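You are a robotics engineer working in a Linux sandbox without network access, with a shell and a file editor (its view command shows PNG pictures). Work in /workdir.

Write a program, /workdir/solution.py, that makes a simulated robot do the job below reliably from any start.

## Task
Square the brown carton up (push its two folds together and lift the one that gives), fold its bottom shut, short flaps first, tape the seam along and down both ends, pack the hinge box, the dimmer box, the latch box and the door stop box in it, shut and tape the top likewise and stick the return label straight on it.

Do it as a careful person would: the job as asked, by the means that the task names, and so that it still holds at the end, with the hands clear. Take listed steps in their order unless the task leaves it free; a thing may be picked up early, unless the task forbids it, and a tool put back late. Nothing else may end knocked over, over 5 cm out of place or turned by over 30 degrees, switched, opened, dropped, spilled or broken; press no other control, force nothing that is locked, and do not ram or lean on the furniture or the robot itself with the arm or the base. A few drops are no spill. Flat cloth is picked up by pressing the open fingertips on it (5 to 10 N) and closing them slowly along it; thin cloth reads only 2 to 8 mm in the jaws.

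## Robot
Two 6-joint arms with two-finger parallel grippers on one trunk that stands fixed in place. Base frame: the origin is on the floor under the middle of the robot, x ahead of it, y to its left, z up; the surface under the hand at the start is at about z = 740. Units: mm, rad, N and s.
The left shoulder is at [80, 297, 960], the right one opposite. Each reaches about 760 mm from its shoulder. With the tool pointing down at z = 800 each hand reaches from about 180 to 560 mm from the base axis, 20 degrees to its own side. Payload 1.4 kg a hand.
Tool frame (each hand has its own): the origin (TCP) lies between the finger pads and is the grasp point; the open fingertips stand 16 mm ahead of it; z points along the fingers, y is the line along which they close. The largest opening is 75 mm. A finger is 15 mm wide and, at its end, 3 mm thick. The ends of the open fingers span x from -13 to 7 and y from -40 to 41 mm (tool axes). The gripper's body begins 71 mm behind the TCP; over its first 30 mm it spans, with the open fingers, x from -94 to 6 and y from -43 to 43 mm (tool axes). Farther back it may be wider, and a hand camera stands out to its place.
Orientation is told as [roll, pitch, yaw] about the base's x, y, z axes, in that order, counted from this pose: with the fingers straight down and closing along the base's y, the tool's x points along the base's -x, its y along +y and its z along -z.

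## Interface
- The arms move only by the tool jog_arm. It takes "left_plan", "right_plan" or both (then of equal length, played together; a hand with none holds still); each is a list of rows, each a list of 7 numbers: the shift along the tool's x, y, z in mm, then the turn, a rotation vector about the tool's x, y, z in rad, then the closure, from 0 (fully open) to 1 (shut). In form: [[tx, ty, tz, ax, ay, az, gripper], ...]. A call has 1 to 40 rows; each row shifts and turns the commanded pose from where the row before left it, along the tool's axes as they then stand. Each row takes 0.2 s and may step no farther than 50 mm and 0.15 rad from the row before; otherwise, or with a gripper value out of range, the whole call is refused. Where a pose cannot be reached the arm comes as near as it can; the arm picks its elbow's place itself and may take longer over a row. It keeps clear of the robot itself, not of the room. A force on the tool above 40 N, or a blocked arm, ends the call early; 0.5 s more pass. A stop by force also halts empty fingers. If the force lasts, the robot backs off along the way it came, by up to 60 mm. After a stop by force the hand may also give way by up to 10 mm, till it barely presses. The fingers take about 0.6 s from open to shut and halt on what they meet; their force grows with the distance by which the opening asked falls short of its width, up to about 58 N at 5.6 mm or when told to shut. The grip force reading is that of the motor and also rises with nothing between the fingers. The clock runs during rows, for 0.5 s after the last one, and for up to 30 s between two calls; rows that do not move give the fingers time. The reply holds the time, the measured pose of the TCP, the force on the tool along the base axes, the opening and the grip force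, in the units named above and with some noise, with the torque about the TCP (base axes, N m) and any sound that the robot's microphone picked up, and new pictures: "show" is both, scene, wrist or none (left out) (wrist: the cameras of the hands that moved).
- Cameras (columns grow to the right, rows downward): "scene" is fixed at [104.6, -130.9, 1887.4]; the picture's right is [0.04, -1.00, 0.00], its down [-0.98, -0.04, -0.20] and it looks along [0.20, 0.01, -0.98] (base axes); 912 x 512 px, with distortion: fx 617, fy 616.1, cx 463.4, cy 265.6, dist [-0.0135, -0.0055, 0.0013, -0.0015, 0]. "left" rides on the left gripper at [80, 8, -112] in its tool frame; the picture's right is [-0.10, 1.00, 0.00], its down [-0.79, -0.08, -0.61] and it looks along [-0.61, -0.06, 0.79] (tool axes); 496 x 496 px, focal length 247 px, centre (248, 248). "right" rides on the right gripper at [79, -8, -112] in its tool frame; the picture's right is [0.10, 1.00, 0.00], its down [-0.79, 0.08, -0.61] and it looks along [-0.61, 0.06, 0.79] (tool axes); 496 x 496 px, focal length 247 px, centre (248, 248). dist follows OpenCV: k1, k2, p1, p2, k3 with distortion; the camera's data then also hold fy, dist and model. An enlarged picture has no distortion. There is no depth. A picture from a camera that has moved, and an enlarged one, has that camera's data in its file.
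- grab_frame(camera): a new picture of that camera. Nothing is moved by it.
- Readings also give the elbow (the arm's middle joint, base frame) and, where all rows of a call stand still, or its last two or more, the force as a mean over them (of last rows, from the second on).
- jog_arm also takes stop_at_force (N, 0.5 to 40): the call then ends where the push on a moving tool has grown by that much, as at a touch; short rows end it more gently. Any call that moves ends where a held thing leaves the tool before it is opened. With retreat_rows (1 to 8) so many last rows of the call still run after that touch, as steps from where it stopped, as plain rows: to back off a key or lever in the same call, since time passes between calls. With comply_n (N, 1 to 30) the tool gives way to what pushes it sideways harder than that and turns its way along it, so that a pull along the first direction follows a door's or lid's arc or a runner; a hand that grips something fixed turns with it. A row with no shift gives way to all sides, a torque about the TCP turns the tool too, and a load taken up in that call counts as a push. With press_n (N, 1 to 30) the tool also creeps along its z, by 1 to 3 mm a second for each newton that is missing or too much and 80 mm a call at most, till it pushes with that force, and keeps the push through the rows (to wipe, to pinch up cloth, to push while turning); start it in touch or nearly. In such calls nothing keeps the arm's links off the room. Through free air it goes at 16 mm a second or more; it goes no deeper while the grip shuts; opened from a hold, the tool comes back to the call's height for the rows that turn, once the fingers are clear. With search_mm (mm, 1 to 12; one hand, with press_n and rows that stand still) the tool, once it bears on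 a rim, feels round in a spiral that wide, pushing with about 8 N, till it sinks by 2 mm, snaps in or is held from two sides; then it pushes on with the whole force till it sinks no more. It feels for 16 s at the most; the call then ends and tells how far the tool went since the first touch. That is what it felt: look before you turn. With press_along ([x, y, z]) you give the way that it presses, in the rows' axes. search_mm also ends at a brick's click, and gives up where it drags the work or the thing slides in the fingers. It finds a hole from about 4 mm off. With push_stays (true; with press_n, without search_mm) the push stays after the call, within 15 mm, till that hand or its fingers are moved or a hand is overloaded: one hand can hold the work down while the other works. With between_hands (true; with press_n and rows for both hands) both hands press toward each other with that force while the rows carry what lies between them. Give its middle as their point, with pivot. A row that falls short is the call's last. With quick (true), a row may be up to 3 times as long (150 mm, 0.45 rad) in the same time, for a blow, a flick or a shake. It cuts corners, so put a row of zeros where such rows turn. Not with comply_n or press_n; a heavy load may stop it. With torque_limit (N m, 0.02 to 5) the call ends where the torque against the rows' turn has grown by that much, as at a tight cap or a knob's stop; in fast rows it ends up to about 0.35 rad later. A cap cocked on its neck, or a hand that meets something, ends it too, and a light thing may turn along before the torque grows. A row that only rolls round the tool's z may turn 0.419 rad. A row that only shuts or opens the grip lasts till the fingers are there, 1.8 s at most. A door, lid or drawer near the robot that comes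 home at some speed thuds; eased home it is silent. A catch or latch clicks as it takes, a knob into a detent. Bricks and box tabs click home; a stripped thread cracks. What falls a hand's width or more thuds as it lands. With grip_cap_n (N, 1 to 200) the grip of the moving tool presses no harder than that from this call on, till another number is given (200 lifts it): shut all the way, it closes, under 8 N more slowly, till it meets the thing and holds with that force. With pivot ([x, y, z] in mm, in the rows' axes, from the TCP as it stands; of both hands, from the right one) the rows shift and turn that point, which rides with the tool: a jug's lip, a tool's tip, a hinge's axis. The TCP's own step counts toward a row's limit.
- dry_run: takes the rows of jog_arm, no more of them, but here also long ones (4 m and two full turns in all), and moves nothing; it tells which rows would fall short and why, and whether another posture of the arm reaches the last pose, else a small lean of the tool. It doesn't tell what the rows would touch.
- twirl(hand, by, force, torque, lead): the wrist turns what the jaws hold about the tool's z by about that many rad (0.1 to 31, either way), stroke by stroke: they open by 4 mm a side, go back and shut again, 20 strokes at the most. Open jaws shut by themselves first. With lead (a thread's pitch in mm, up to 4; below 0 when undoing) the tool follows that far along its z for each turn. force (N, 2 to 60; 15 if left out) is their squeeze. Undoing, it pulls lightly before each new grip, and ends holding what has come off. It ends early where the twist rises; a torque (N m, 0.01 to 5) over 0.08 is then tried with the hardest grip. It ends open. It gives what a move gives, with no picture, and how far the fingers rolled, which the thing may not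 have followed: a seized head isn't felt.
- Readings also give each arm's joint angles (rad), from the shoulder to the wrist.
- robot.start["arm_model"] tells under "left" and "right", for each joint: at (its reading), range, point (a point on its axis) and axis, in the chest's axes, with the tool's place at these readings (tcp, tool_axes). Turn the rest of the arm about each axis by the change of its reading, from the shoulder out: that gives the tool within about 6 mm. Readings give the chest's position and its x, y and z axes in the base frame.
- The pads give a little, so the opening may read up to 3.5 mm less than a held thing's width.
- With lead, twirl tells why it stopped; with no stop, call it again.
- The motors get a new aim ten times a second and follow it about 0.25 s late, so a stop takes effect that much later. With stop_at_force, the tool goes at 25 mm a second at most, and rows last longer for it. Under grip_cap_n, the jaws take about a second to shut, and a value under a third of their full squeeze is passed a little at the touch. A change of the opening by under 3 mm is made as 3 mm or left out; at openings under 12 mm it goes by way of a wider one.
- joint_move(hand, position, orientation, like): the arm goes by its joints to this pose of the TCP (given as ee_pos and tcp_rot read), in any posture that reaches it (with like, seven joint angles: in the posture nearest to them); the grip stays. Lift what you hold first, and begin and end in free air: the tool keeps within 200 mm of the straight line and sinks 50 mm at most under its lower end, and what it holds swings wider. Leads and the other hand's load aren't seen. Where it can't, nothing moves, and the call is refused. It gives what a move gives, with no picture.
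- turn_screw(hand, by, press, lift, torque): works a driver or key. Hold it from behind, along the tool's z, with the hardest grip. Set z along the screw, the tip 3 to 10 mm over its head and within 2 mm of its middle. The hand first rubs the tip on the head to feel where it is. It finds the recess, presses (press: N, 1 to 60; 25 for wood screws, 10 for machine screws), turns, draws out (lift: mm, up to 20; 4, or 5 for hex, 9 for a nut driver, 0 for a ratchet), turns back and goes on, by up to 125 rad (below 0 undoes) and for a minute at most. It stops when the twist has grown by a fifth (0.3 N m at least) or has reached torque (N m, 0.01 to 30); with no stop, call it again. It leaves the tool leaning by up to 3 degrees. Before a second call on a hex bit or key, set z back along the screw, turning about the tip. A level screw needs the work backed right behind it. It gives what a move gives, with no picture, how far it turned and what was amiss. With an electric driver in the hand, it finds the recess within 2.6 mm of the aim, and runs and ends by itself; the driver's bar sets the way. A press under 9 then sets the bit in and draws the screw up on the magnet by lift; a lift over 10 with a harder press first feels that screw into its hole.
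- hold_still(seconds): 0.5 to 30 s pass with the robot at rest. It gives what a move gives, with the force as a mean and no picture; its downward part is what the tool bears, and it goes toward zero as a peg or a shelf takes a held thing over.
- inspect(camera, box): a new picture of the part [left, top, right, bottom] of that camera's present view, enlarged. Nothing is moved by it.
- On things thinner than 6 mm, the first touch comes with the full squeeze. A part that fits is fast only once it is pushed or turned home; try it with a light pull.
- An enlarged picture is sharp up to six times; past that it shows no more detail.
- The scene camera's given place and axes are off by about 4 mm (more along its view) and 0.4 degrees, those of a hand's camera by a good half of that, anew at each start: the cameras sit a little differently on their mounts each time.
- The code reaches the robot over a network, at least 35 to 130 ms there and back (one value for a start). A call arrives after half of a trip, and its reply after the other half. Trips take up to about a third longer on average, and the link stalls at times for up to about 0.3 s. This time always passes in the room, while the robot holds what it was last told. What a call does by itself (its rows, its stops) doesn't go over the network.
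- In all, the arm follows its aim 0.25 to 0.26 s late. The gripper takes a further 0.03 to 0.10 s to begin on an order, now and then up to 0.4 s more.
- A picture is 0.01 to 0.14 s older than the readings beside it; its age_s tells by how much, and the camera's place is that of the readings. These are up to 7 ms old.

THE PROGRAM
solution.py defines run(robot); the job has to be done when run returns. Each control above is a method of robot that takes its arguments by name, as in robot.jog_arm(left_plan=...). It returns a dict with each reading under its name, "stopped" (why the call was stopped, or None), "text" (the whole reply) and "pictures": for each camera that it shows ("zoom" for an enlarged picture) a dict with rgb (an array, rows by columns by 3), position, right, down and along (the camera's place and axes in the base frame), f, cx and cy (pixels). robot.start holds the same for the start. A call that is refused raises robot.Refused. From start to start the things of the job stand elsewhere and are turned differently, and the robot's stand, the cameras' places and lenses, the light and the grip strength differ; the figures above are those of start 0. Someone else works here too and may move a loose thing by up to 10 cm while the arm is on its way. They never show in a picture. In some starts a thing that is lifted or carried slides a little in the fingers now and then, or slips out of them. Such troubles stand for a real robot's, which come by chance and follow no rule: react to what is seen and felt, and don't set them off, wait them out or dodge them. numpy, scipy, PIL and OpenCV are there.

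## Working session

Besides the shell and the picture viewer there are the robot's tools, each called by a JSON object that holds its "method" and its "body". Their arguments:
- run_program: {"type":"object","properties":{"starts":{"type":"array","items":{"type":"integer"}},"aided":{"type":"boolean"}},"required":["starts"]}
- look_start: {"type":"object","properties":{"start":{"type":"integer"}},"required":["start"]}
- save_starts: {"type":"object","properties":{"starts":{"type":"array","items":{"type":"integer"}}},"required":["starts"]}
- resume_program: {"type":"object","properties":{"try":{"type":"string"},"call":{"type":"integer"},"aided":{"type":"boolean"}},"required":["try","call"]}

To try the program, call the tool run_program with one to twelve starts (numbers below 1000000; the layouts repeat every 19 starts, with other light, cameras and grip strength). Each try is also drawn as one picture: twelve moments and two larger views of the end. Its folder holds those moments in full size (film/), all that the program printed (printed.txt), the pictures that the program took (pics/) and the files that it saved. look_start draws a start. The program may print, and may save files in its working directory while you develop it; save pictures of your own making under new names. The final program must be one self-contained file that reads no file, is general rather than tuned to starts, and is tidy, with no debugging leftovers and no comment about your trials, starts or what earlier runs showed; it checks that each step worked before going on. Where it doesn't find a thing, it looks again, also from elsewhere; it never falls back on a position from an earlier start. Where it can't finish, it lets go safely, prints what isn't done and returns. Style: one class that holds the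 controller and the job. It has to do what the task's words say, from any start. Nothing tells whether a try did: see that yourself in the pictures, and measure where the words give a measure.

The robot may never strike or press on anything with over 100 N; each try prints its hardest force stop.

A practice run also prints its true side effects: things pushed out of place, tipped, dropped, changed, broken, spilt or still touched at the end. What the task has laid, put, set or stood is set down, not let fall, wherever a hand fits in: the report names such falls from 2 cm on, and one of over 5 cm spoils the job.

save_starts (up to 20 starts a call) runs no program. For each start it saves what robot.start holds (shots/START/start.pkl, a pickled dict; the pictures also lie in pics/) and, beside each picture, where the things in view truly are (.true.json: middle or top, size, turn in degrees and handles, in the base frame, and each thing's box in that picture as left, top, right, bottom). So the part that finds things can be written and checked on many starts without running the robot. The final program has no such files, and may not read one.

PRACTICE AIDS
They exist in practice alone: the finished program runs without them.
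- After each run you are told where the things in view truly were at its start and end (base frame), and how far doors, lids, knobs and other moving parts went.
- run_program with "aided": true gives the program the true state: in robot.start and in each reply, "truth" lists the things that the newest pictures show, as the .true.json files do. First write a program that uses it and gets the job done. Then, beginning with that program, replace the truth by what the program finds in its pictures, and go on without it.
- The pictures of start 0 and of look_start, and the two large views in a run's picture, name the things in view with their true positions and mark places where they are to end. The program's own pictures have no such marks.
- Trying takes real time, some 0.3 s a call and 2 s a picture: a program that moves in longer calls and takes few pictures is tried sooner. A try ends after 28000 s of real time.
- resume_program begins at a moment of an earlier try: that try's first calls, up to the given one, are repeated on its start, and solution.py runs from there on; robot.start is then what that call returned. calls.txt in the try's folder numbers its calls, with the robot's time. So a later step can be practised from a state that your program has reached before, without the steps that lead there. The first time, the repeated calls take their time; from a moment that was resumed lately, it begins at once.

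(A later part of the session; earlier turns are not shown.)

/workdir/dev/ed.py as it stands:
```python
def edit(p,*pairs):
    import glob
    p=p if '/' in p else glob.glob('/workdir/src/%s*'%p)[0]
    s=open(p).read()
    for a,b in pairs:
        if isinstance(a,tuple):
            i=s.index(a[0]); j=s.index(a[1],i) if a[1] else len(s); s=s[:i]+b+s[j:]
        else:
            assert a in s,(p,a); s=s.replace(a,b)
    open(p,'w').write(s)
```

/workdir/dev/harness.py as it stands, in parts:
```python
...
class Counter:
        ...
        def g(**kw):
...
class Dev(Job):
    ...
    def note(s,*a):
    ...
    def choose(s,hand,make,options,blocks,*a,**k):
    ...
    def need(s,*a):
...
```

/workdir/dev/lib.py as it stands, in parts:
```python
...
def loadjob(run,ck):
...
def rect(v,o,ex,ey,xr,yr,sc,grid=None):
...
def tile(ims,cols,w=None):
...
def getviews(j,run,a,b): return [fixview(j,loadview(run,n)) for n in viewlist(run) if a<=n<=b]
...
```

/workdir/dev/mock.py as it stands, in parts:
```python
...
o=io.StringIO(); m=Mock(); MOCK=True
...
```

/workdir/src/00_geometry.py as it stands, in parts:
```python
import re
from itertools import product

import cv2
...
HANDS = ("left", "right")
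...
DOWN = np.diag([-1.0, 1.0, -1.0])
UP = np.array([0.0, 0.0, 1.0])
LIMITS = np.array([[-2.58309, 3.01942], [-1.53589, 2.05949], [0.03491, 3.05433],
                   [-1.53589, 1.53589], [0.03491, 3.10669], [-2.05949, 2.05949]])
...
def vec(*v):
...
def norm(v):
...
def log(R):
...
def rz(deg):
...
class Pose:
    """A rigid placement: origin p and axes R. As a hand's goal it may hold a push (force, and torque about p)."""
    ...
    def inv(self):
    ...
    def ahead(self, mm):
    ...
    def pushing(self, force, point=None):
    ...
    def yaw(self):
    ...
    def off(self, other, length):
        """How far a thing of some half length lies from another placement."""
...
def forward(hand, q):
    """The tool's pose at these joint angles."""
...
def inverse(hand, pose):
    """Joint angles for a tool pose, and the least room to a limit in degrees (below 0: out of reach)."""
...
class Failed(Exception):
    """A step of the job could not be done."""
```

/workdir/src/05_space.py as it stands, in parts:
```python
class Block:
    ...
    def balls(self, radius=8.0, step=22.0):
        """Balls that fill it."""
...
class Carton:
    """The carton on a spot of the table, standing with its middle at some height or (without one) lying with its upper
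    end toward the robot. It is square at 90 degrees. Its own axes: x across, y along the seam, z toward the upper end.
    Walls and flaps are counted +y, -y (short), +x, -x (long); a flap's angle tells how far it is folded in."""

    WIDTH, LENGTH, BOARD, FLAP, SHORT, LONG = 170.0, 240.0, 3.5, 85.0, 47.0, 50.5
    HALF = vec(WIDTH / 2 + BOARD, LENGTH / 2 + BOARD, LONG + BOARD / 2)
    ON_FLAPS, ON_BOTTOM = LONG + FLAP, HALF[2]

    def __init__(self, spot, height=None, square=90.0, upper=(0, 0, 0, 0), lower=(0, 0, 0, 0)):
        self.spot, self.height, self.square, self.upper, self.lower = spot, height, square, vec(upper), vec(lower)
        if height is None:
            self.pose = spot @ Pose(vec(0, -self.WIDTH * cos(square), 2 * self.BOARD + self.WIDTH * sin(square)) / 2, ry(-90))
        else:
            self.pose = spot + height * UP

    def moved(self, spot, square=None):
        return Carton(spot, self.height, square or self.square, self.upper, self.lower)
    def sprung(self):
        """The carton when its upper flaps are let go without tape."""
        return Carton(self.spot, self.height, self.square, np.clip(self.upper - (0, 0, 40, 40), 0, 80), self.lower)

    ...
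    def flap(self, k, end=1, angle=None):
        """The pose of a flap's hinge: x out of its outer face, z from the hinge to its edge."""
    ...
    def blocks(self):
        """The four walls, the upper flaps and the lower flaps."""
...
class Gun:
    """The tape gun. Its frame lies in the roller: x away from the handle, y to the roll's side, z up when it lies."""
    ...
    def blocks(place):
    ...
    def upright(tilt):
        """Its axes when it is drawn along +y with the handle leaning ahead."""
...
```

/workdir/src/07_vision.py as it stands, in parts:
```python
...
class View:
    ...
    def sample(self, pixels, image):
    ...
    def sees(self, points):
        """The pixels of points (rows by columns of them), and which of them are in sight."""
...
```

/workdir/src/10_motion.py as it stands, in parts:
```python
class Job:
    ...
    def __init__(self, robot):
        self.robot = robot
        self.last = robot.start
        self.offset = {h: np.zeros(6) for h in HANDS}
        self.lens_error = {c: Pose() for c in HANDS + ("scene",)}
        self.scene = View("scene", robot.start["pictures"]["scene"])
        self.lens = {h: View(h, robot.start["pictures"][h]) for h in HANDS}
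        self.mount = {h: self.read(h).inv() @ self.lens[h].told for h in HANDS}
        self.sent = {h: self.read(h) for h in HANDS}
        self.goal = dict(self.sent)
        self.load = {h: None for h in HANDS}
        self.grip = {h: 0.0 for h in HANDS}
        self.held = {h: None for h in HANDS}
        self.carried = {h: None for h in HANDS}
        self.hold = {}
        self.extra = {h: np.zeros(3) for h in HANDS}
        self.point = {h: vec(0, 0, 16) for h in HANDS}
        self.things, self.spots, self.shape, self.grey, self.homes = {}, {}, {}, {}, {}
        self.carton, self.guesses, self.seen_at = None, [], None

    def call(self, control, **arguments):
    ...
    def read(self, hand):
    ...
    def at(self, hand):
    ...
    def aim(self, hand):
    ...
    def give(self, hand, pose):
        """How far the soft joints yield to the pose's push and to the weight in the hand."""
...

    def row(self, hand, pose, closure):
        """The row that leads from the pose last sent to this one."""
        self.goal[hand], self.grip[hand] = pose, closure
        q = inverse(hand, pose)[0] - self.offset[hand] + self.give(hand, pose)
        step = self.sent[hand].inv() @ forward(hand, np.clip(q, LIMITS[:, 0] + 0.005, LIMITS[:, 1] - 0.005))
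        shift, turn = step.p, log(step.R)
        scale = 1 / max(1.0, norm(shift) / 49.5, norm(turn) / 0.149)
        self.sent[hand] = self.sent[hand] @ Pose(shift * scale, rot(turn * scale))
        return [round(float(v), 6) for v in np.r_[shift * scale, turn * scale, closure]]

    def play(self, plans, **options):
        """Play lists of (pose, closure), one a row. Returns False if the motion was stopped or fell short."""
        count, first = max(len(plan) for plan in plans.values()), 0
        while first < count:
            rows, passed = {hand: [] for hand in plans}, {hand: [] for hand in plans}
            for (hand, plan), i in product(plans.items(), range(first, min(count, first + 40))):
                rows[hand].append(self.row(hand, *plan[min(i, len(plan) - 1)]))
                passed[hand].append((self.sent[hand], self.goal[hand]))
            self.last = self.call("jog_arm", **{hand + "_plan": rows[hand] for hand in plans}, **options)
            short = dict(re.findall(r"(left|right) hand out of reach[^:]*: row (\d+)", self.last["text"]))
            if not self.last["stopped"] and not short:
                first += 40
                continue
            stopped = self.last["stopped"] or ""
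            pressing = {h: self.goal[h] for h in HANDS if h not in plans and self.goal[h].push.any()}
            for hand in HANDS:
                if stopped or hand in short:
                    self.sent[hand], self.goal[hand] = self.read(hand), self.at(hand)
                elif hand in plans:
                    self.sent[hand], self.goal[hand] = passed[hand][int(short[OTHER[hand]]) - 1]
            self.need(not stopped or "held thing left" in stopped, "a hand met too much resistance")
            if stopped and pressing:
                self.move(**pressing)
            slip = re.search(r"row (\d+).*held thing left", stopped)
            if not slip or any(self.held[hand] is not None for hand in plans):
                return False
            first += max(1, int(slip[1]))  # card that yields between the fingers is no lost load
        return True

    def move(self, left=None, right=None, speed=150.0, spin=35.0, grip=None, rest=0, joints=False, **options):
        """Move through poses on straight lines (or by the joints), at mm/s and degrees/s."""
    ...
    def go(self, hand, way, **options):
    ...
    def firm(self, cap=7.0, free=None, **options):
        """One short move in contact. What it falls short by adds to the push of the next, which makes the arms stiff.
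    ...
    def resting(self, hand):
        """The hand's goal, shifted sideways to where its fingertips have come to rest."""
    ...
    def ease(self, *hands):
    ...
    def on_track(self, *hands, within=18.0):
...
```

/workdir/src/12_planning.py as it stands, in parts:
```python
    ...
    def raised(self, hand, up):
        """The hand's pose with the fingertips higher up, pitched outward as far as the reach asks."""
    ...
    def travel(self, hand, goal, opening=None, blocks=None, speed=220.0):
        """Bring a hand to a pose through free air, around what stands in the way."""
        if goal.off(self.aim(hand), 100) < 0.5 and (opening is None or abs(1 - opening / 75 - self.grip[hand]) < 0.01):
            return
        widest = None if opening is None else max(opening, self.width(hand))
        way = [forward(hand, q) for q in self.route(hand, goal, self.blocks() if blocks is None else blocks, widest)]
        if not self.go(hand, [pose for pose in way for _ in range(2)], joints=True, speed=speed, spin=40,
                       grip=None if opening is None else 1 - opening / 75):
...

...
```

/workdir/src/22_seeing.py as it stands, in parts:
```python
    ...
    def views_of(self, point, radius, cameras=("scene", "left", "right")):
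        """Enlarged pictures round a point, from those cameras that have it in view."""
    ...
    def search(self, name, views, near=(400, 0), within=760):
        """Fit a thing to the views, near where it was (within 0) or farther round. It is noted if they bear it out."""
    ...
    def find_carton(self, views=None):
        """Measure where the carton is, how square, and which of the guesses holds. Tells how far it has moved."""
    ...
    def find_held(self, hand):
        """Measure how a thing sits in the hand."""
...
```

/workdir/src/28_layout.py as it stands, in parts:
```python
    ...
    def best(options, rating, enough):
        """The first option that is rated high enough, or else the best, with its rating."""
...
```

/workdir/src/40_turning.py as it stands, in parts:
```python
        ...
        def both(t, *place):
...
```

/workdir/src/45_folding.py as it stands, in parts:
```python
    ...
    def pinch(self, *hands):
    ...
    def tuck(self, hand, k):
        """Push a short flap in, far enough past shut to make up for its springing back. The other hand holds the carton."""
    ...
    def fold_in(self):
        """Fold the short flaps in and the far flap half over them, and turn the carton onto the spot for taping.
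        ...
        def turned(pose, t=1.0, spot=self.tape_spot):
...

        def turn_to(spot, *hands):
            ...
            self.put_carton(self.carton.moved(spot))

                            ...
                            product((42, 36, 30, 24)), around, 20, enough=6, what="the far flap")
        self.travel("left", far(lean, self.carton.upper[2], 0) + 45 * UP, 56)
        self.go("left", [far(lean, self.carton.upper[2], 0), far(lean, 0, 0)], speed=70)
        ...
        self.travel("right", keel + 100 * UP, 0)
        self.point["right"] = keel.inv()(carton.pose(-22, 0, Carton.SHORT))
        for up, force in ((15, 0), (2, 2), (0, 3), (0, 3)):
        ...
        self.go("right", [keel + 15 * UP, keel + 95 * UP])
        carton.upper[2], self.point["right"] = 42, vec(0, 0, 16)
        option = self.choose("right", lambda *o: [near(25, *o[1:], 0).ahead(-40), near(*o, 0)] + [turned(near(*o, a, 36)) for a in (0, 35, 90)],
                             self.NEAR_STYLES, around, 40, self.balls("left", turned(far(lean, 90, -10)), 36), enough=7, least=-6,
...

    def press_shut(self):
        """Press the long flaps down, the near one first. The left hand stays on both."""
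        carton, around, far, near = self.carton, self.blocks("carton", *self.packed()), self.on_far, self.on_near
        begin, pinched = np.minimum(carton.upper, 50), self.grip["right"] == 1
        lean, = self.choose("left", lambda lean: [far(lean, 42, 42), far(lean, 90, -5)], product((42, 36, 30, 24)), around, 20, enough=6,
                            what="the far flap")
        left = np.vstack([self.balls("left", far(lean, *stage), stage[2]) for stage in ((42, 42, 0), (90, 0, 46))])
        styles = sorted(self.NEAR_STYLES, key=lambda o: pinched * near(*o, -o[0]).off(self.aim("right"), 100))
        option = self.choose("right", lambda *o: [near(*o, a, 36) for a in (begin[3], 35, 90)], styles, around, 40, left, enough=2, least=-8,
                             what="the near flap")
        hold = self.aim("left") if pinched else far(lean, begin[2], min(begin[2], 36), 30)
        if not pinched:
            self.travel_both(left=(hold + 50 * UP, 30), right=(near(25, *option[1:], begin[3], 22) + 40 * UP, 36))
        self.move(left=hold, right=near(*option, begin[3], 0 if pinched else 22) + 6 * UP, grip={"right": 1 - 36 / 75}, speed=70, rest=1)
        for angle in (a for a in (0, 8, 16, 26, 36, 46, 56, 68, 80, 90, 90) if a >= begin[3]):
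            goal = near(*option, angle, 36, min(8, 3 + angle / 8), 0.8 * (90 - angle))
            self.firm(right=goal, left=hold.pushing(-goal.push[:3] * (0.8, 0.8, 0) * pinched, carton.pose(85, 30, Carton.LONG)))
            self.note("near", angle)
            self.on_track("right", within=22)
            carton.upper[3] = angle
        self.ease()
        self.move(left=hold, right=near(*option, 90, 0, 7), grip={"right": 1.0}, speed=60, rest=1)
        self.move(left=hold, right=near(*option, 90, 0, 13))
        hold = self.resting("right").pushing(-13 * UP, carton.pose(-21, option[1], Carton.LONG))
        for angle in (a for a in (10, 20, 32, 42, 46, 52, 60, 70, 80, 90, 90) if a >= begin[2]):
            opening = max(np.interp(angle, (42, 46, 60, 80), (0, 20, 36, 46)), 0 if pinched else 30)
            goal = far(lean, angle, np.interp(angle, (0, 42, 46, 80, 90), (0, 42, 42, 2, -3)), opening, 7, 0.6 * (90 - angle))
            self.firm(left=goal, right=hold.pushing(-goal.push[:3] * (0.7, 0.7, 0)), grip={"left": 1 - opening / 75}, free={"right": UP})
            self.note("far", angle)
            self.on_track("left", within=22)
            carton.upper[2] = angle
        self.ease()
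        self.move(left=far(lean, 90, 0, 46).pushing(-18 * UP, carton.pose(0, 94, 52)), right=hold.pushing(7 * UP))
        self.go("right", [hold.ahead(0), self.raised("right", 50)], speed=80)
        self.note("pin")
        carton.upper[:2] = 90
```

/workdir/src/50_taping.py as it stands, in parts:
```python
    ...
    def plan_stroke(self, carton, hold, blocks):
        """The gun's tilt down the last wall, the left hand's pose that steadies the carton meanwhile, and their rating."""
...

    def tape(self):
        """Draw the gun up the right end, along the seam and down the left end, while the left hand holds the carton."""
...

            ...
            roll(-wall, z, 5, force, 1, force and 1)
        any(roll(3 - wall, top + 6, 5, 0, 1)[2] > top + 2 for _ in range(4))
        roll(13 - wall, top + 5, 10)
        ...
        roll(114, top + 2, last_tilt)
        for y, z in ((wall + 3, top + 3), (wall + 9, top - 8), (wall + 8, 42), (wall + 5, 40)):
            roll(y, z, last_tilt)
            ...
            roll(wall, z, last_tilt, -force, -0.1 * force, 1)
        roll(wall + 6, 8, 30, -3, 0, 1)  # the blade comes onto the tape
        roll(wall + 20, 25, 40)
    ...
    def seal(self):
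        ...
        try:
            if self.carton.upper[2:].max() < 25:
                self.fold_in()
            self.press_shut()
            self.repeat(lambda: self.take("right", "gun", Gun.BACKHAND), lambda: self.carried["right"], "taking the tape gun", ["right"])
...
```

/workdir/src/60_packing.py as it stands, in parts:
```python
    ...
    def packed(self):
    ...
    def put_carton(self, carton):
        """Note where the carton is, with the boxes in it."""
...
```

View /tmp/m.png

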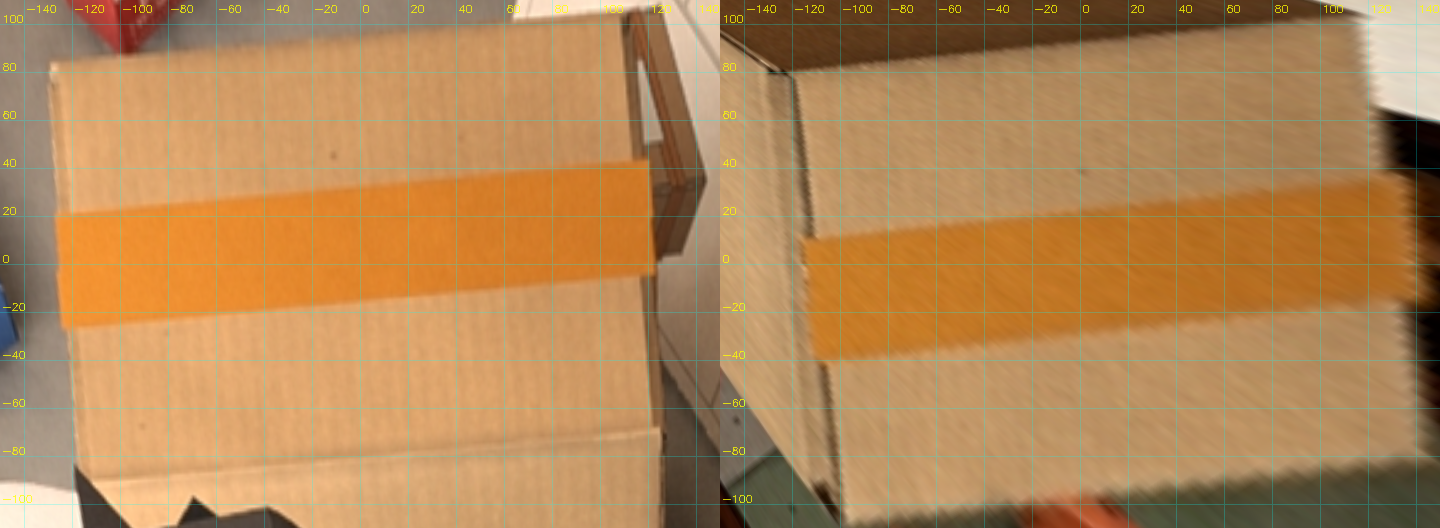

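```bash
cd /workdir && cat > dev/poise.py <<'EOF'
exec(open('/workdir/dev/lib.py').read())
import os
def cases(pats):
    for p in pats:
        for f in sorted(glob.glob(f'/workdir/runs/{p}_start*/notes.txt')):
            run=f.split('/')[-2]; L=open(f).read().split('\n')
            for i,l in enumerate(L):
                if ' roll -149' in l:
                    n=int(l.split()[0][1:]); ck=max(int(g.split('ck_c')[-1][:-3]) for g in glob.glob(f'/workdir/runs/{run}/ck_c[0-9]*.pk') if int(g.split('ck_c')[-1][:-3])<n)
                    yield run,n,ck,L,i
if __name__=='__main__':
    ims=[]
    for run,n,ck,L,i in cases(sys.argv[1:]):
        log_=open(f'/workdir/runs/{run}/log.txt').read().split('\n'); s=''
        for l in L[i:i+60]:
            if ' roll ' in l:
                m=int(l.split()[0][1:]); t=[x for x in log_ if x.startswith(f'#{m} ')][0]; y=float(l.split()[2])
                s+=('R' if 'heard: rip' in t else 'S' if 'snap' in t else '.')
        nxt=[l for l in L[i:] if 'carton #' in l][:1]
        print(run,n,s[:6],s[6:14],s[14:-12],s[-12:-7],s[-7:],re.search(r'err\S+',L[i-1])[0],re.search(r'err\S+',nxt[0])[0] if nxt else '')
        j=loadjob(run,'c%03d'%ck); v=getviews(j,run,ck+1,n)[0]; c=j.carton.pose
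        ims.append(rect(v,c(0,0,52.25),-c.R[:,1],c.R[:,0],(-150,150),(-110,110),0.85))
    tile(ims[:30],6)
EOF
python3 dev/poise.py 081 083
```

```text
081_start1 237 ....R. .R.R.... ...R..RR.R.R.RRRRR.. ..... R.RR.S. err(-9,-8,-2,2) err(-10,-9,-2,2)
081_start1 644 ....R. R.R..... .R....R.RR.R.RRRRR.. ..... R.R.RS. err(-7,-6,-1,-2) err(-10,-10,-2,-2)
081_start15 251 ...... .R.R....  ..... R.R.... err(-8,7,-1,2) err(-7,7,-1,2)
081_start15 334 ....    .... err(-8,4,0,2) err(-8,6,-1,2)
081_start16 239 ....R. .R..R... .R....R.RR..RRRRR.R. ..... R....S. err(-14,9,-2,2) err(-8,10,-2,2)
081_start16 632 ....R. S..R.... ....R..R.R.R.RRRRR..R ..... RR...S. err(-11,8,1,-2) err(-9,7,0,-2)
081_start17 313 .....R .R.R.... ...R..R RR.R. .R.RR.. err(1,8,0,2) 
081_start2 234 ...... R...R... ....R..R.R.R.RRRRRR.. ..... RR..RS. err(-8,8,-1,2) err(-4,5,-1,2)
081_start2 634 ....R. .R..R... ...R..R.R.R.RRRRR.R. ..... R...RS. err(-7,6,2,-2) err(-5,3,1,-2)
081_start3 281 ....R. R..R.... ...R..RR.R.RRR.RRR.. ..... R.R.RS. err(-2,17,-2,2) err(-2,14,0,2)
081_start3 693 ....R. R.R..... ...R..R.R.R.RRRRRR.. ..... R.R.RS. err(-6,16,2,-2) err(-1,13,1,-2)
081_start4 235 ....R. .RR..... ...R..R.R.R.RRRRRR.. ..... R.R.RS. err(0,2,-1,2) err(-1,1,-1,2)
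081_start4 651 ...R.. R.R..... .R....R.R.R.RRRRRR.. ..... R.R.RS. err(2,2,1,-2) err(0,0,1,-2)
081_start5 237 ...... R..R.... ..R....RR.RRR.RRRRR.. ..... RR..RS. err(-3,4,-1,2) err(-1,4,-1,2)
081_start5 697 ....R. R..R.... ...R..RRRRRR.RRRRR.. ..... R.R.RS. err(-2,3,1,-2) err(0,2,1,-2)
081_start7 236 ....R. .R.R.... ...R..RRR...RRRR.R.. ..... RR..RS. err(-8,15,-1,2) err(0,13,0,2)
081_start7 639 ...R.. .R.R.... ...R..RR.RR.RRRR.R.. ....R ..R.RS. err(-4,16,3,-2) err(-1,10,2,-2)
081_start9 232 .....R .R..R... ....R..RR.R..RRRRR.R. ..... R...RS. err(-18,15,-1,2) err(-15,16,-1,2)
081_start9 651 ....R. .R..R...  ..... ....... err(-16,14,1,-2) err(-15,13,0,-2)
081_start9 752 ...... ........ ........ ..... ....... err(-13,17,0,-2) 
083_start15 269 ...... .R.R.... .....R....R.R..R.R.RR.. ..... RR...R. err(-8,8,-1,1) err(-6,8,-1,1)
083_start16 235 ....R. .R.R.... .R.....R.RRR.RRRRR.R. ..... R.R..S. err(-13,9,-2,2) err(-9,9,-2,2)
083_start16 639 ....R. .R.R.... ...R..R.RR..RRRRR.R. ..... RR.R.S. err(-12,11,0,-1) err(-9,9,-1,-1)
083_start17 236 ....R. R..R.... ...R..RRR.R.RR.R.R.. ..... .....S. err(0,3,-4,1) err(7,3,2,0)
083_start3 240 ....R. R..R.... ...R..R.R.RR.RRRRR.. ..... R.R..S. err(-6,15,0,2) err(1,15,0,2)
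083_start3 634 ..R... R.R..... ...R..RR.RR.RR.RRR.. ....R ..R.RS. err(-7,15,1,-1) err(-1,14,1,-1)
083_start8 235 ....R. R.R....R .....R.RR.R.RRRR.R.. ..... R.R.RS. err(0,4,-2,1) err(3,3,-1,1)
083_start8 626 ....R. R.R..... ...R..RRR...RRRR.R.. ..... R.R.RS. err(5,5,0,-1) err(2,3,0,0)
083_start9 234 ...... R...R... ...R..R.R.R.RRRRR.R. ....R R...RS. err(-17,16,-1,2) err(-15,16,-1,2)
083_start9 649 ....R. .R..R... ...R..R.R.R.RRRRRR.. ....R ....RS. err(-17,14,0,-1) err(-13,16,0,0)
```

View /tmp/m.png

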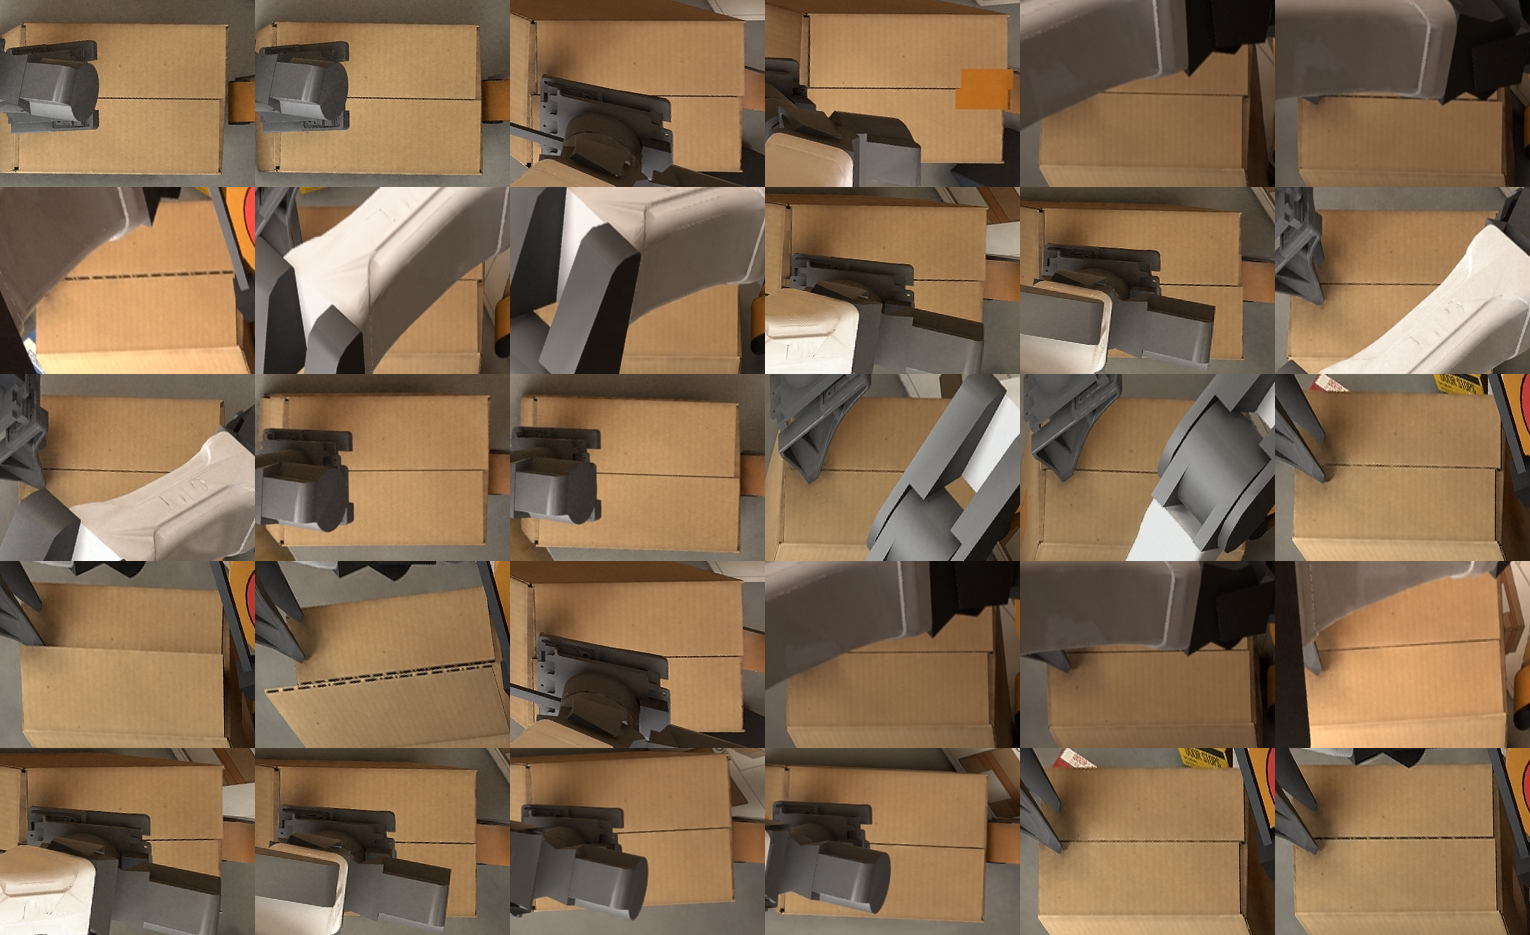

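```bash
cd /workdir && cat src/70_label.py; cat dev/x_flow.py; grep -n "def " dev/harness.py dev/x_aided.py dev/mock.py
```

```text
    # ---- the label

    @staticmethod
    def hanging(place, bend):
        """The label, from where it is pinched: flat in its first third, and bending down from there."""
        parts, edge = [], place @ Pose((-5, 0, 0))
        for turn in (0, bend, bend / 4):
            edge = edge @ Pose(R=ry(turn)) @ Pose((38, 0, 0))
            parts.append(Block(edge @ Pose((-19, 0, 0)), (38, 76, 0.6), "white"))
        return parts

    def label_place(self):
        """The middle of the near flap."""
        return self.carton.pose @ Pose((-43, 0, Carton.HALF[2]), rz(-90))

    def swivel(self, spot):
        """Turn the shut carton to the left, with a push on each long wall."""
        stages, ways = [self.carton.moved(self.carton.spot.toward(spot, t)) for t in np.linspace(0, 1, 7)], {}
        for k, hand in enumerate(HANDS, 2):
            def way(lean):
                walls = [(stages[0], 22, 85), (stages[0], 22, 25), *[(c, 3, 25) for c in stages], (stages[-1], 22, 25), (stages[-1], 22, 85)]
                return [tip_at(c.wall(k)[0](gap, 85, up), self.astride(hand, c.wall(k)[0], lean)) for c, gap, up in walls]

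            ways[hand] = way(*self.choose(hand, way, product((20, 32, 8, 44, -5)), self.blocks("carton", *BOXES), 0, enough=8, what="a turn"))
        self.approach_carton(**{h: (ways[h][0], 0) for h in HANDS})
        self.move(**ways, speed=50, spin=20)
        self.put_carton(stages[-1])

    def stick_label(self):
        """Take the label by its free end, lay it on the near flap from the other end on, and press it down with the left hand."""
        top, blocks = self.label_place(), self.blocks("label") + self.things["label"][1:]

        def picking(hold, dip):
            label = self.spots["label"] @ LABEL.pose
            astride = label @ Pose((-36 - dip / 9, 0, -3), ry(dip)) @ Pose((-16, 0, 0)) @ hold
            pinch = label @ Pose((-21, 0, 0), ry(dip)) @ Pose((-34, 0, 0)) @ hold  # the free end is bent up from where it sticks
            return [astride.ahead(-38), astride, pinch, pinch + label.R @ vec(-25, 0, 65)]

        def laying(hold, dip):
            heights = (95, 66, 52, 38, 25, 33 * sin(dip))
            return [top @ Pose((57 - np.sqrt(108 ** 2 - min(up, 60) ** 2), 0, up), ry(dip)) @ hold for up in heights]

        def pressing(bearing, dip, roll, x=36, up=3):
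            return tip_at(top(x, 0, up), pointing(bearing, dip, roll))

        def plan(roll, bearing):
            hold = Pose(R=pointing(bearing, 0, roll))
            found = [self.best(dips, lambda dip, beat: self.rate("right", way(hold, dip), blocks, 24, touching=45, beat=beat), 5)
                     for way, dips in ((picking, (20, 26, 32, 40, 48, 56)), (laying, (20, 26, 32, 40)))]
            other, around = self.balls("right", laying(hold, found[1][0])[-1], 24), self.blocks("carton")
            found.append(self.best(product((-50, -20, -80, 10), (50, 65, 38), (0, 90, -90)),
                                   lambda style, beat: self.rate("left", [pressing(*style), pressing(*style, 50, 60)], around, 0, other, beat=beat), 8))
            return hold, *zip(*found)

        plans = (plan(*option) for option in product((90, -90), (0, 12, -12, 24, -24)))
        (hold, (steep, dip, style), rooms), room = self.best(plans, lambda plan, _: min(plan[2]), 5)
        self.note("label", steep, dip, style, rooms)
        self.need(room > -3, "the hands have no room for the label")
        before = picking(hold, steep)[0], max(24, 0.68 * steep)
        self.travel("right", *before)
        self.need(self.find("label") < 12, "the label was moved")
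        self.travel("right", *before)
        _, astride, pinch, lifted = picking(hold, steep)
        trim = self.settle(within=1.5, right=astride)["right"]
        self.play({"right": [(astride.toward(pinch, t) + trim, 1 - (1 - t) * before[1] / 75) for t in np.linspace(0, 1, 7)]})
        self.jaws("right", 0, grip_cap_n=200)
        self.go("right", lifted, speed=40)
        self.note("lifted")
        self.need(self.width("right") > 0.05, "the label was missed")
        self.watch("left", top(0, 0, 70), facing=unit(UP + top.R[:, 0]))
        self.held["right"] = placed(hold.inv(), chain((30, 0, 0, 30), (80, 0, -15, 38), 3))
        self.travel("right", laying(hold, dip)[0] + 25 * UP, speed=150)
        self.settle(within=1.5, right=laying(hold, dip)[0])
        tool, views = self.at("right"), self.screened(self.views_of(top(0, 0, 70), 130))
        x, score = fit(views, lambda x: self.hanging(tool @ hold.inv() @ Pose((*x[:2], 0), rz(x[2])), x[3]), [(2, 0, 0, 14)],
                       (7, 5, 6, 12), 16)
        self.note("hanging", x, score * 100)
        self.held["right"] = None
        x *= score > 0.35
        way = laying(Pose((*x[:2], 0), rz(x[2])).inv() @ hold, dip)
        trim = self.settle(within=1.2, right=way[0])["right"]
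        self.travel("left", pressing(*style, 75, 70), 0)
        for pose in way[1:]:
            self.go("right", pose + trim, speed=30, rest=1)
            self.note("lay")
        self.go("left", pressing(*style, 36, 15), speed=60)
        self.dab(pressing(*style))
        self.jaws("right", 10)
        self.note("opened")
        back = top.R @ vec(-45, 0, 3)
        self.go("right", [way[-1] + back, way[-1] + back + 60 * UP], speed=40)
        self.note("away")
        self.watch("right", top.p)
        for x in (0, -38):
            self.go("left", [self.aim("left").ahead(0) + 22 * UP, pressing(*style, x, 25)], speed=60)
            self.dab(pressing(*style, x))
        self.go("left", [self.aim("left").ahead(0), self.raised("left", 50)], speed=60)

    def dab(self, pose):
        self.go("left", [pose, pose.pushing(-9 * UP, pose(0, 0, 16))], speed=50, rest=4)
        self.note("dab")

    def labelled(self):
        """Whether the label is seen lying straight on the carton."""
        self.see_carton()
        top = self.label_place()
        x, score = fit(self.screened(self.views_of(top.p, 150)), lambda x: [Block(top @ Pose((*x[:2], 0.5), rz(x[2])), LABEL.size, "white")],
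                       [(0, 0, 0)], (20, 20, 15))
        self.note("labelled", x, score * 100)
        if score > 0.4 and abs(x[2]) > 8:
            print("The label lies %.0f degrees askew." % abs(x[2]))
        return score > 0.4
KEYS='start cal sq stand taped0 up packed taped1 home label'.split()
def flow(robot,a,b,verbose='all'):
    s=Aided(robot); S=dict(zip(KEYS[1:],[f for _,f in s.stages()]))
    s.shape={n:next(x for x in SHAPES[n] if (x.looks[0].size==s.shape[n].looks[0].size).all()) for n in s.shape}
    try:
        for k in KEYS[KEYS.index(a)+1:KEYS.index(b)+1]:
            s.verbose=verbose=='all' or k in verbose.split(); S[k](); s.check(k,True); s.note('STAGE '+k)
        print('DONE',b,'#%d'%s.robot.n)
    except Exception as e:
        if MOCK: raise
        print('FAILED in',k,'#%d'%s.robot.n,repr(e),[(f.name,f.lineno) for f in traceback.extract_tb(e.__traceback__)][2:7])
    return s
dev/harness.py:7:    def __init__(s,robot,n): s.__dict__.update(r=robot,n=n,start=robot.start,Refused=robot.Refused,truth=robot.start.get('truth'),log=open('log.txt','w'))
dev/harness.py:8:    def __getattr__(s,k):
dev/harness.py:10:        def g(**kw):
dev/harness.py:18:def P(*a): print(*[np.round(v,1) if isinstance(v,(float,np.floating)) else v for v in a])
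dev/harness.py:19:def I(v): return '('+','.join('%d'%round(x) for x in v)+')'
dev/harness.py:21:    def __init__(s,robot):
dev/harness.py:31:    def check(s,name,quiet=False):
dev/harness.py:36:    def look(s,camera,box=None):
dev/harness.py:41:    def snap(s,name,cam='scene',at=None,r=260):
dev/harness.py:47:    def note(s,*a):
dev/harness.py:53:    def choose(s,hand,make,options,blocks,*a,**k):
dev/harness.py:58:    def need(s,*a):
dev/harness.py:61:    def T(s): return {t['name'].replace('brown carton ',''):t for t in s.robot.truth or []}
dev/harness.py:62:    def ang(s,tag=''):
dev/harness.py:65:    def rep(s,tag='',hs=HANDS,end='\n'):
dev/harness.py:70:    def play(s,plans,**o):
dev/harness.py:79:def enc(o):
dev/harness.py:86:def dec(o):
dev/x_aided.py:3:    def look(s,*a):
dev/x_aided.py:5:    def play(s,*a,**k): s.seen={}; return Dev.play(s,*a,**k)
dev/x_aided.py:6:    def true_carton(s,T):
dev/x_aided.py:13:        def res(x):
dev/x_aided.py:21:    def find_carton(s,*a,**k):
dev/x_aided.py:31:    def find(s,n):
dev/x_aided.py:36:    def search(s,n,views,*a):
dev/x_aided.py:44:    def taped(s): return Job.taped(s) if not MOCK else (Job.taped(s),s.carton.upper.min()>85)[1]
dev/x_aided.py:45:    def labelled(s):
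dev/x_aided.py:47:    def span(s): return Job.span(s) if not MOCK else -10*s.robot.n
dev/x_aided.py:48:    def find_all(s,views): Job.find_all(s,views); s.check('found',True)
dev/x_aided.py:49:    def plan_spots(s): Job.plan_spots(s); s.note('spots',*[I([*p.p[:2],p.yaw()]) for p in (s.fold_spot,s.tape_spot,s.pack_spots[0])])
dev/x_aided.py:50:    def still_holds(s,h): return s.carried[h] if MOCK else Job.still_holds(s,h)
dev/x_aided.py:51:    def find_held(s,h):
dev/mock.py:11:    def __init__(s): s.pose=dict(d['sent']); s.state=dict(d['last'],truth=list(truth.values()),stopped=None,text=''); s.start=dict(s.state)
dev/mock.py:12:    def jog_arm(s,**k):
dev/mock.py:17:    def hold_still(s,**k): return dict(s.state)
dev/mock.py:18:    def grab_frame(s,camera): return dict(text='',pictures={camera:st['pictures'][camera]})
dev/mock.py:19:    def inspect(s,camera,box): return dict(text='',pictures={'zoom':st['pictures'][camera]})
```

```bash
cd /workdir && python3 - <<'EOF'
exec(open('/workdir/dev/ed.py').read())
edit('00', ('import re\n','import re\nfrom contextlib import suppress\n'))
edit('05', ('np.clip(self.upper - (0, 0, 40, 40), 0, 80)','np.minimum(self.upper, (80, 80, 50, 50))'))
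edit('10', ('''        self.hold = {}
''','''        self.hold, self.adrift = {}, set()
'''),
(('    def row(self, hand, pose, closure):','        shift, turn = step.p'),'''    def command(self, hand, pose):
        """What the motors must be told for the hand to come to a pose."""
        q = inverse(hand, pose)[0] - self.offset[hand] + self.give(hand, pose)
        return forward(hand, np.clip(q, LIMITS[:, 0] + 0.005, LIMITS[:, 1] - 0.005))

    def regain(self, hand):
        """After a stop, the pose that the rows count from is only roughly known. A move by the joints sets it anew."""
        goal = self.at(hand)
        pose = self.command(hand, goal)
        with suppress(Failed):
            self.last = self.call("joint_move", hand=hand, position=pose.p.tolist(), like=list(self.last[hand + "_joint angles"]),
                                  orientation=Rotation.from_matrix(pose.R @ DOWN).as_euler("xyz").tolist())
            self.sent[hand], self.goal[hand] = pose, goal
            self.adrift.discard(hand)

    def row(self, hand, pose, closure):
        """The row that leads from the pose last sent to this one."""
        self.goal[hand], self.grip[hand] = pose, closure
        step = self.sent[hand].inv() @ self.command(hand, pose)
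'''),
('''            self.last = self.call("jog_arm"''','''            before = {hand: self.read(hand) for hand in HANDS}
            self.last = self.call("jog_arm"'''),
('''                    self.sent[hand], self.goal[hand] = self.read(hand), self.at(hand)
''','''                    self.sent[hand], self.goal[hand] = self.read(hand) if hand in plans else before[hand], self.at(hand)
'''),
('''            stopped = self.last["stopped"] or ""
''','''            stopped, self.adrift = self.last["stopped"] or "", set(HANDS)
'''))
edit('12', ('''        widest = None if opening''','''        if hand in self.adrift:
            self.regain(hand)
        widest = None if opening'''))
edit('45', (('        self.travel("left", far(lean, self.carton.upper[2], 0) + 45','        self.point["right"] = keel.inv()'),
'''        bent = min(self.carton.upper[2], 42)
        self.travel("left", far(lean, bent, bent) + 45 * self.carton.flap(2, 1, bent).R[:, 2], 56)
        self.go("left", far(lean, bent, bent), speed=70)
        self.pinch("left")
        if not upright:
            self.go("left", [far(lean, angle, angle) for angle in np.linspace(bent, 0, 5)], speed=60, spin=25)
            turn_to(self.fold_spot, "left")
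        carton = self.carton
        self.go("left", far(lean, -10, -10), speed=60)  # leant out, so that the short flap doesn't rub on it
        carton.upper[2] = 0
        if carton.upper[1] < 75:
            self.tuck("right", 1)
        keel = self.keel(*self.choose("right", lambda cant: [self.keel(cant) + up * UP for up in (100, 0)], product((0, -8, -14)),
                                      around + Carton(carton.spot, carton.height).blocks()[6:8], 0, enough=4, least=-8, what="the short flaps"))
        self.travel("right", keel + 100 * UP, 0)
        if carton.upper[3] > 5:  # the near flap is bent in already and must be swept out of the way
            self.go("right", [keel + carton.pose.R @ vec(x, 0, z) for x, z in ((26, 100), (26, 28), (-30, 36), (-70, 55), (0, 55))], speed=60)
            carton.upper[3] = 0
'''),
('carton.upper[2], self.point["right"] = 42, vec','carton.upper[2], self.point["right"] = 24, vec'),
('turned(near(*o, a, 36))','turned(near(*o, a, 60 - a / 4))'),
(('    def press_shut(self):',None),'''    def press_shut(self):
        """Fold the flaps in and press the long ones down, the near one first. The left hand stays on both."""
        shut, far, near = self.carton.upper.min() > 85, self.on_far, self.on_near
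        if not shut:
            self.fold_in()
        carton, around, hold = self.carton, self.blocks("carton", *self.packed()), self.aim("left")
        lean, = self.choose("left", lambda lean: [far(lean, 42, 42), far(lean, 90, -5)], product((42, 36, 30, 24)), around, 20, enough=6,
                            what="the far flap")
        pin = far(lean, 90, 0, 46).pushing(-18 * UP, carton.pose(0, 94, Carton.LONG))
        if shut:
            self.travel("left", pin.ahead(0) + 40 * UP, 46)
            return self.go("left", [pin.ahead(0), pin], speed=60)
        left = np.vstack([self.balls("left", far(lean, *stage), stage[2]) for stage in ((42, 42, 0), (90, 0, 46))])
        styles = sorted(self.NEAR_STYLES, key=lambda o: near(*o, -o[0]).off(self.aim("right"), 100))
        option = self.choose("right", lambda *o: [near(*o, a, 60 - a / 4) for a in (0, 35, 90)], styles, around, 40, left, enough=2, least=-8,
                             what="the near flap")
        self.move(left=hold, right=near(*option, 0) + 6 * UP, grip={"right": 1 - 60 / 75}, speed=70, rest=1)
        for angle in (0, 8, 16, 26, 36, 46, 56, 68, 80, 90, 90):
            opening = 60 - angle / 4
            goal = near(*option, angle, opening, min(7, 2.5 + angle / 11), 90 - angle)
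            self.firm(right=goal, left=hold.pushing(-goal.push[:3] * (0.8, 0.8, 0), carton.pose(85, 30, Carton.LONG)), grip={"right": 1 - opening / 75})
            self.note("near", angle)
            self.on_track("right", within=22)
            carton.upper[3] = Carton.SET * angle
        self.ease()
        self.move(left=hold, right=near(*option, 90, 0, 7), grip={"right": 1.0}, speed=60, rest=1)
        self.move(left=hold, right=near(*option, 90, 0, 13))
        hold = self.resting("right").pushing(-13 * UP, carton.pose(-21, option[1], Carton.LONG))
        for angle in (42, 46, 52, 60, 70, 80, 90, 90):
            opening = np.interp(angle, (42, 46, 60, 80), (0, 20, 36, 46))
            goal = far(lean, angle, np.interp(angle, (46, 80, 90), (42, 2, -3)), opening, 7, 0.6 * (90 - angle))
            self.firm(left=goal, right=hold.pushing(-goal.push[:3] * (0.7, 0.7, 0)), grip={"left": 1 - opening / 75}, free={"right": UP})
            self.note("far", angle)
            self.on_track("left", within=22)
            carton.upper[2] = Carton.SET * angle
        self.ease()
        self.move(left=pin, right=hold.pushing(7 * UP))
        self.go("right", [hold.ahead(0), self.raised("right", 50)], speed=80)
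        self.note("pin")
        carton.upper[:] = 90
'''))
edit('45', ('= 24, vec','= Carton.SET * 42, vec'))
edit('05', ('''    ON_FLAPS, ON_BOTTOM = LONG + FLAP, HALF[2]
''','''    ON_FLAPS, ON_BOTTOM = LONG + FLAP, HALF[2]
    SET = 0.56  # the share of its folding that a flap keeps when it is let go
'''))
edit('50', (('''    def tape(self):''','''        any(roll(3 - wall'''),'''    def find_seam(self):
        """Measure the shut carton, and set it true by the dark line between its flaps."""
        views = self.views_of(self.carton.pose.p, 260)
        self.find_carton(views)
        lines = vec([[(x, y, self.carton.height + Carton.HALF[2]) for y in range(-110, 111, 4)] for x in (-5, 0, 5)])

        def darkness(spot, _):
            pixels, seen = views[0].sees(spot(lines))
            shade = np.log(views[0].sample(pixels, views[0].rgb).mean(2) + 8.0)
            return np.mean(seen.all(0) * np.clip(shade[::2].min(0) - shade[1], 0, 0.5))

        spot, dark = self.best((self.carton.spot @ Pose((x, 0, 0), rz(turn / 2)) for x, turn in product(range(-14, 15), repeat=2)), darkness, 1)
        self.note("seam", self.carton.spot.inv()(spot.p)[0], spot.yaw() - self.carton.spot.yaw(), 100 * dark)
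        if dark > 0.05:
            self.put_carton(self.carton.moved(spot))

    def tape(self):
        """Draw the gun up the right end, along the seam and down the left end, while the left hand holds the carton."""
        self.find_seam()
        carton = self.carton.pose
        holder = [self.resting("left"), 18.0]
        last_tilt, steady, _ = self.plan_stroke(carton, self.hold["right"], self.blocks("carton"))
        wall, top = Carton.HALF[1] + Gun.ROLLER - 4, Carton.HALF[2] + Gun.ROLLER

        def gun(y, z, tilt, skew=0):
            return carton @ Pose((0, y, z), rz(skew) @ Gun.upright(tilt)) @ Gun.LYING.inv() @ self.hold["right"]

        def roll(y, z, tilt, ahead=0.0, up=0.0, free=None, skew=0):
            force, self.point["right"] = carton.R @ vec(0, ahead, up), self.hold["right"].inv()(Gun.LYING.p)
            hold = holder[0].pushing(-holder[1] * UP - force * (0.5, 0.5, 0), holder[0](0, 0, 16))
            self.need(self.firm(right=gun(y, z, tilt, skew).pushing(force, carton(0, y, z)), left=hold, cap=6,
                                free={"left": UP, **({"right": carton.R[:, free]} if free else {})}), "the tape gun was stopped")
            reached = carton.inv()(self.at("right")(self.point["right"]))
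            self.note("roll", y, z, reached)
            self.need(norm(reached - (0, max(y, reached[1]), z)) < 34, "the tape gun was held back")
            return reached

        def along_wall(end, tilt, first, *heights):
            """If no tape is heard to run, only a rim of the roller bears on the wall, and the gun is turned a little."""
            for skew in (0, 5, -5):
                steps, heard = [(gap, first, force) for gap, force in ((9, 0), (5, 0), (1, 2), (0, 5), (0, 6.5))], ""
                for gap, z, force in steps + [(0, z, 6) for z in heights]:
                    roll(end * (wall + gap), z, tilt, -end * force, -0.8 * end * (z != first), force and 1, skew)
                    heard += self.last["text"]
                if re.search(r"heard:.*\\brip", heard):
                    return
                self.note("silent", skew)
                roll(end * (wall + 9), heights[-1], tilt)
            raise Failed("the tape did not stick")

        self.travel("right", gun(-wall - 24, 20, 5))
        self.find_held("right")
        roll(-wall - 18, 6, 5)
        along_wall(-1, 5, 6, 15, 24, 33, 39)
        for z, force in ((42, 5), (43, 1.5), (54, 0.5), (66, 0)):
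            roll(-wall, z, 5, force, 1, force and 1)
'''),
(('''        for y, z in ((wall + 3, top + 3)''','''        roll(wall + 6, 8, 30'''),'''        roll(wall + 3, top + 3, last_tilt)
        roll(wall + 9, top - 8, last_tilt)
        along_wall(1, last_tilt, 40, 32, 24, 15, 8)
'''),
('''            if self.carton.upper[2:].max() < 25:
                self.fold_in()
''',''))
EOF
grep -n "heard" runs/083_start16/log.txt | sed -E 's/.*(heard.*)/\1/' | sort | uniq -c; sed -n 1,80p dev/harness.py | grep -n "joint_move\|def g" ; sed -n 8,22p dev/mock.py
```

```text
     32 heard: rip
      1 heard: snap
      1 heard: snap, rip, snap
10:        def g(**kw):
st=pickle.load(open('/workdir/shots/%d/start.pkl'%(int(os.path.dirname(ck).split('start')[-1])%19),'rb'))
class Mock:
    Refused=ValueError
    def __init__(s): s.pose=dict(d['sent']); s.state=dict(d['last'],truth=list(truth.values()),stopped=None,text=''); s.start=dict(s.state)
    def jog_arm(s,**k):
        for h in HANDS:
            for r in k.get(h+'_plan',[]): s.pose[h]=s.pose[h]@Pose(r[:3],rot(r[3:6])); s.state[h+'_grip_width']=max(3,75*(1-r[6]))
            s.state[h+'_ee_pos']=list(s.pose[h].p); s.state[h+'_tcp_rot']=list(Rotation.from_matrix(s.pose[h].R@DOWN).as_euler('xyz'))
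        s.state['time']+=.5+.2*max(len(k.get(h+'_plan',[])) for h in HANDS); return dict(s.state)
    def hold_still(s,**k): return dict(s.state)
    def grab_frame(s,camera): return dict(text='',pictures={camera:st['pictures'][camera]})
    def inspect(s,camera,box): return dict(text='',pictures={'zoom':st['pictures'][camera]})
o=io.StringIO(); m=Mock(); MOCK=True
try:
    with contextlib.redirect_stdout(o): run(m)
```

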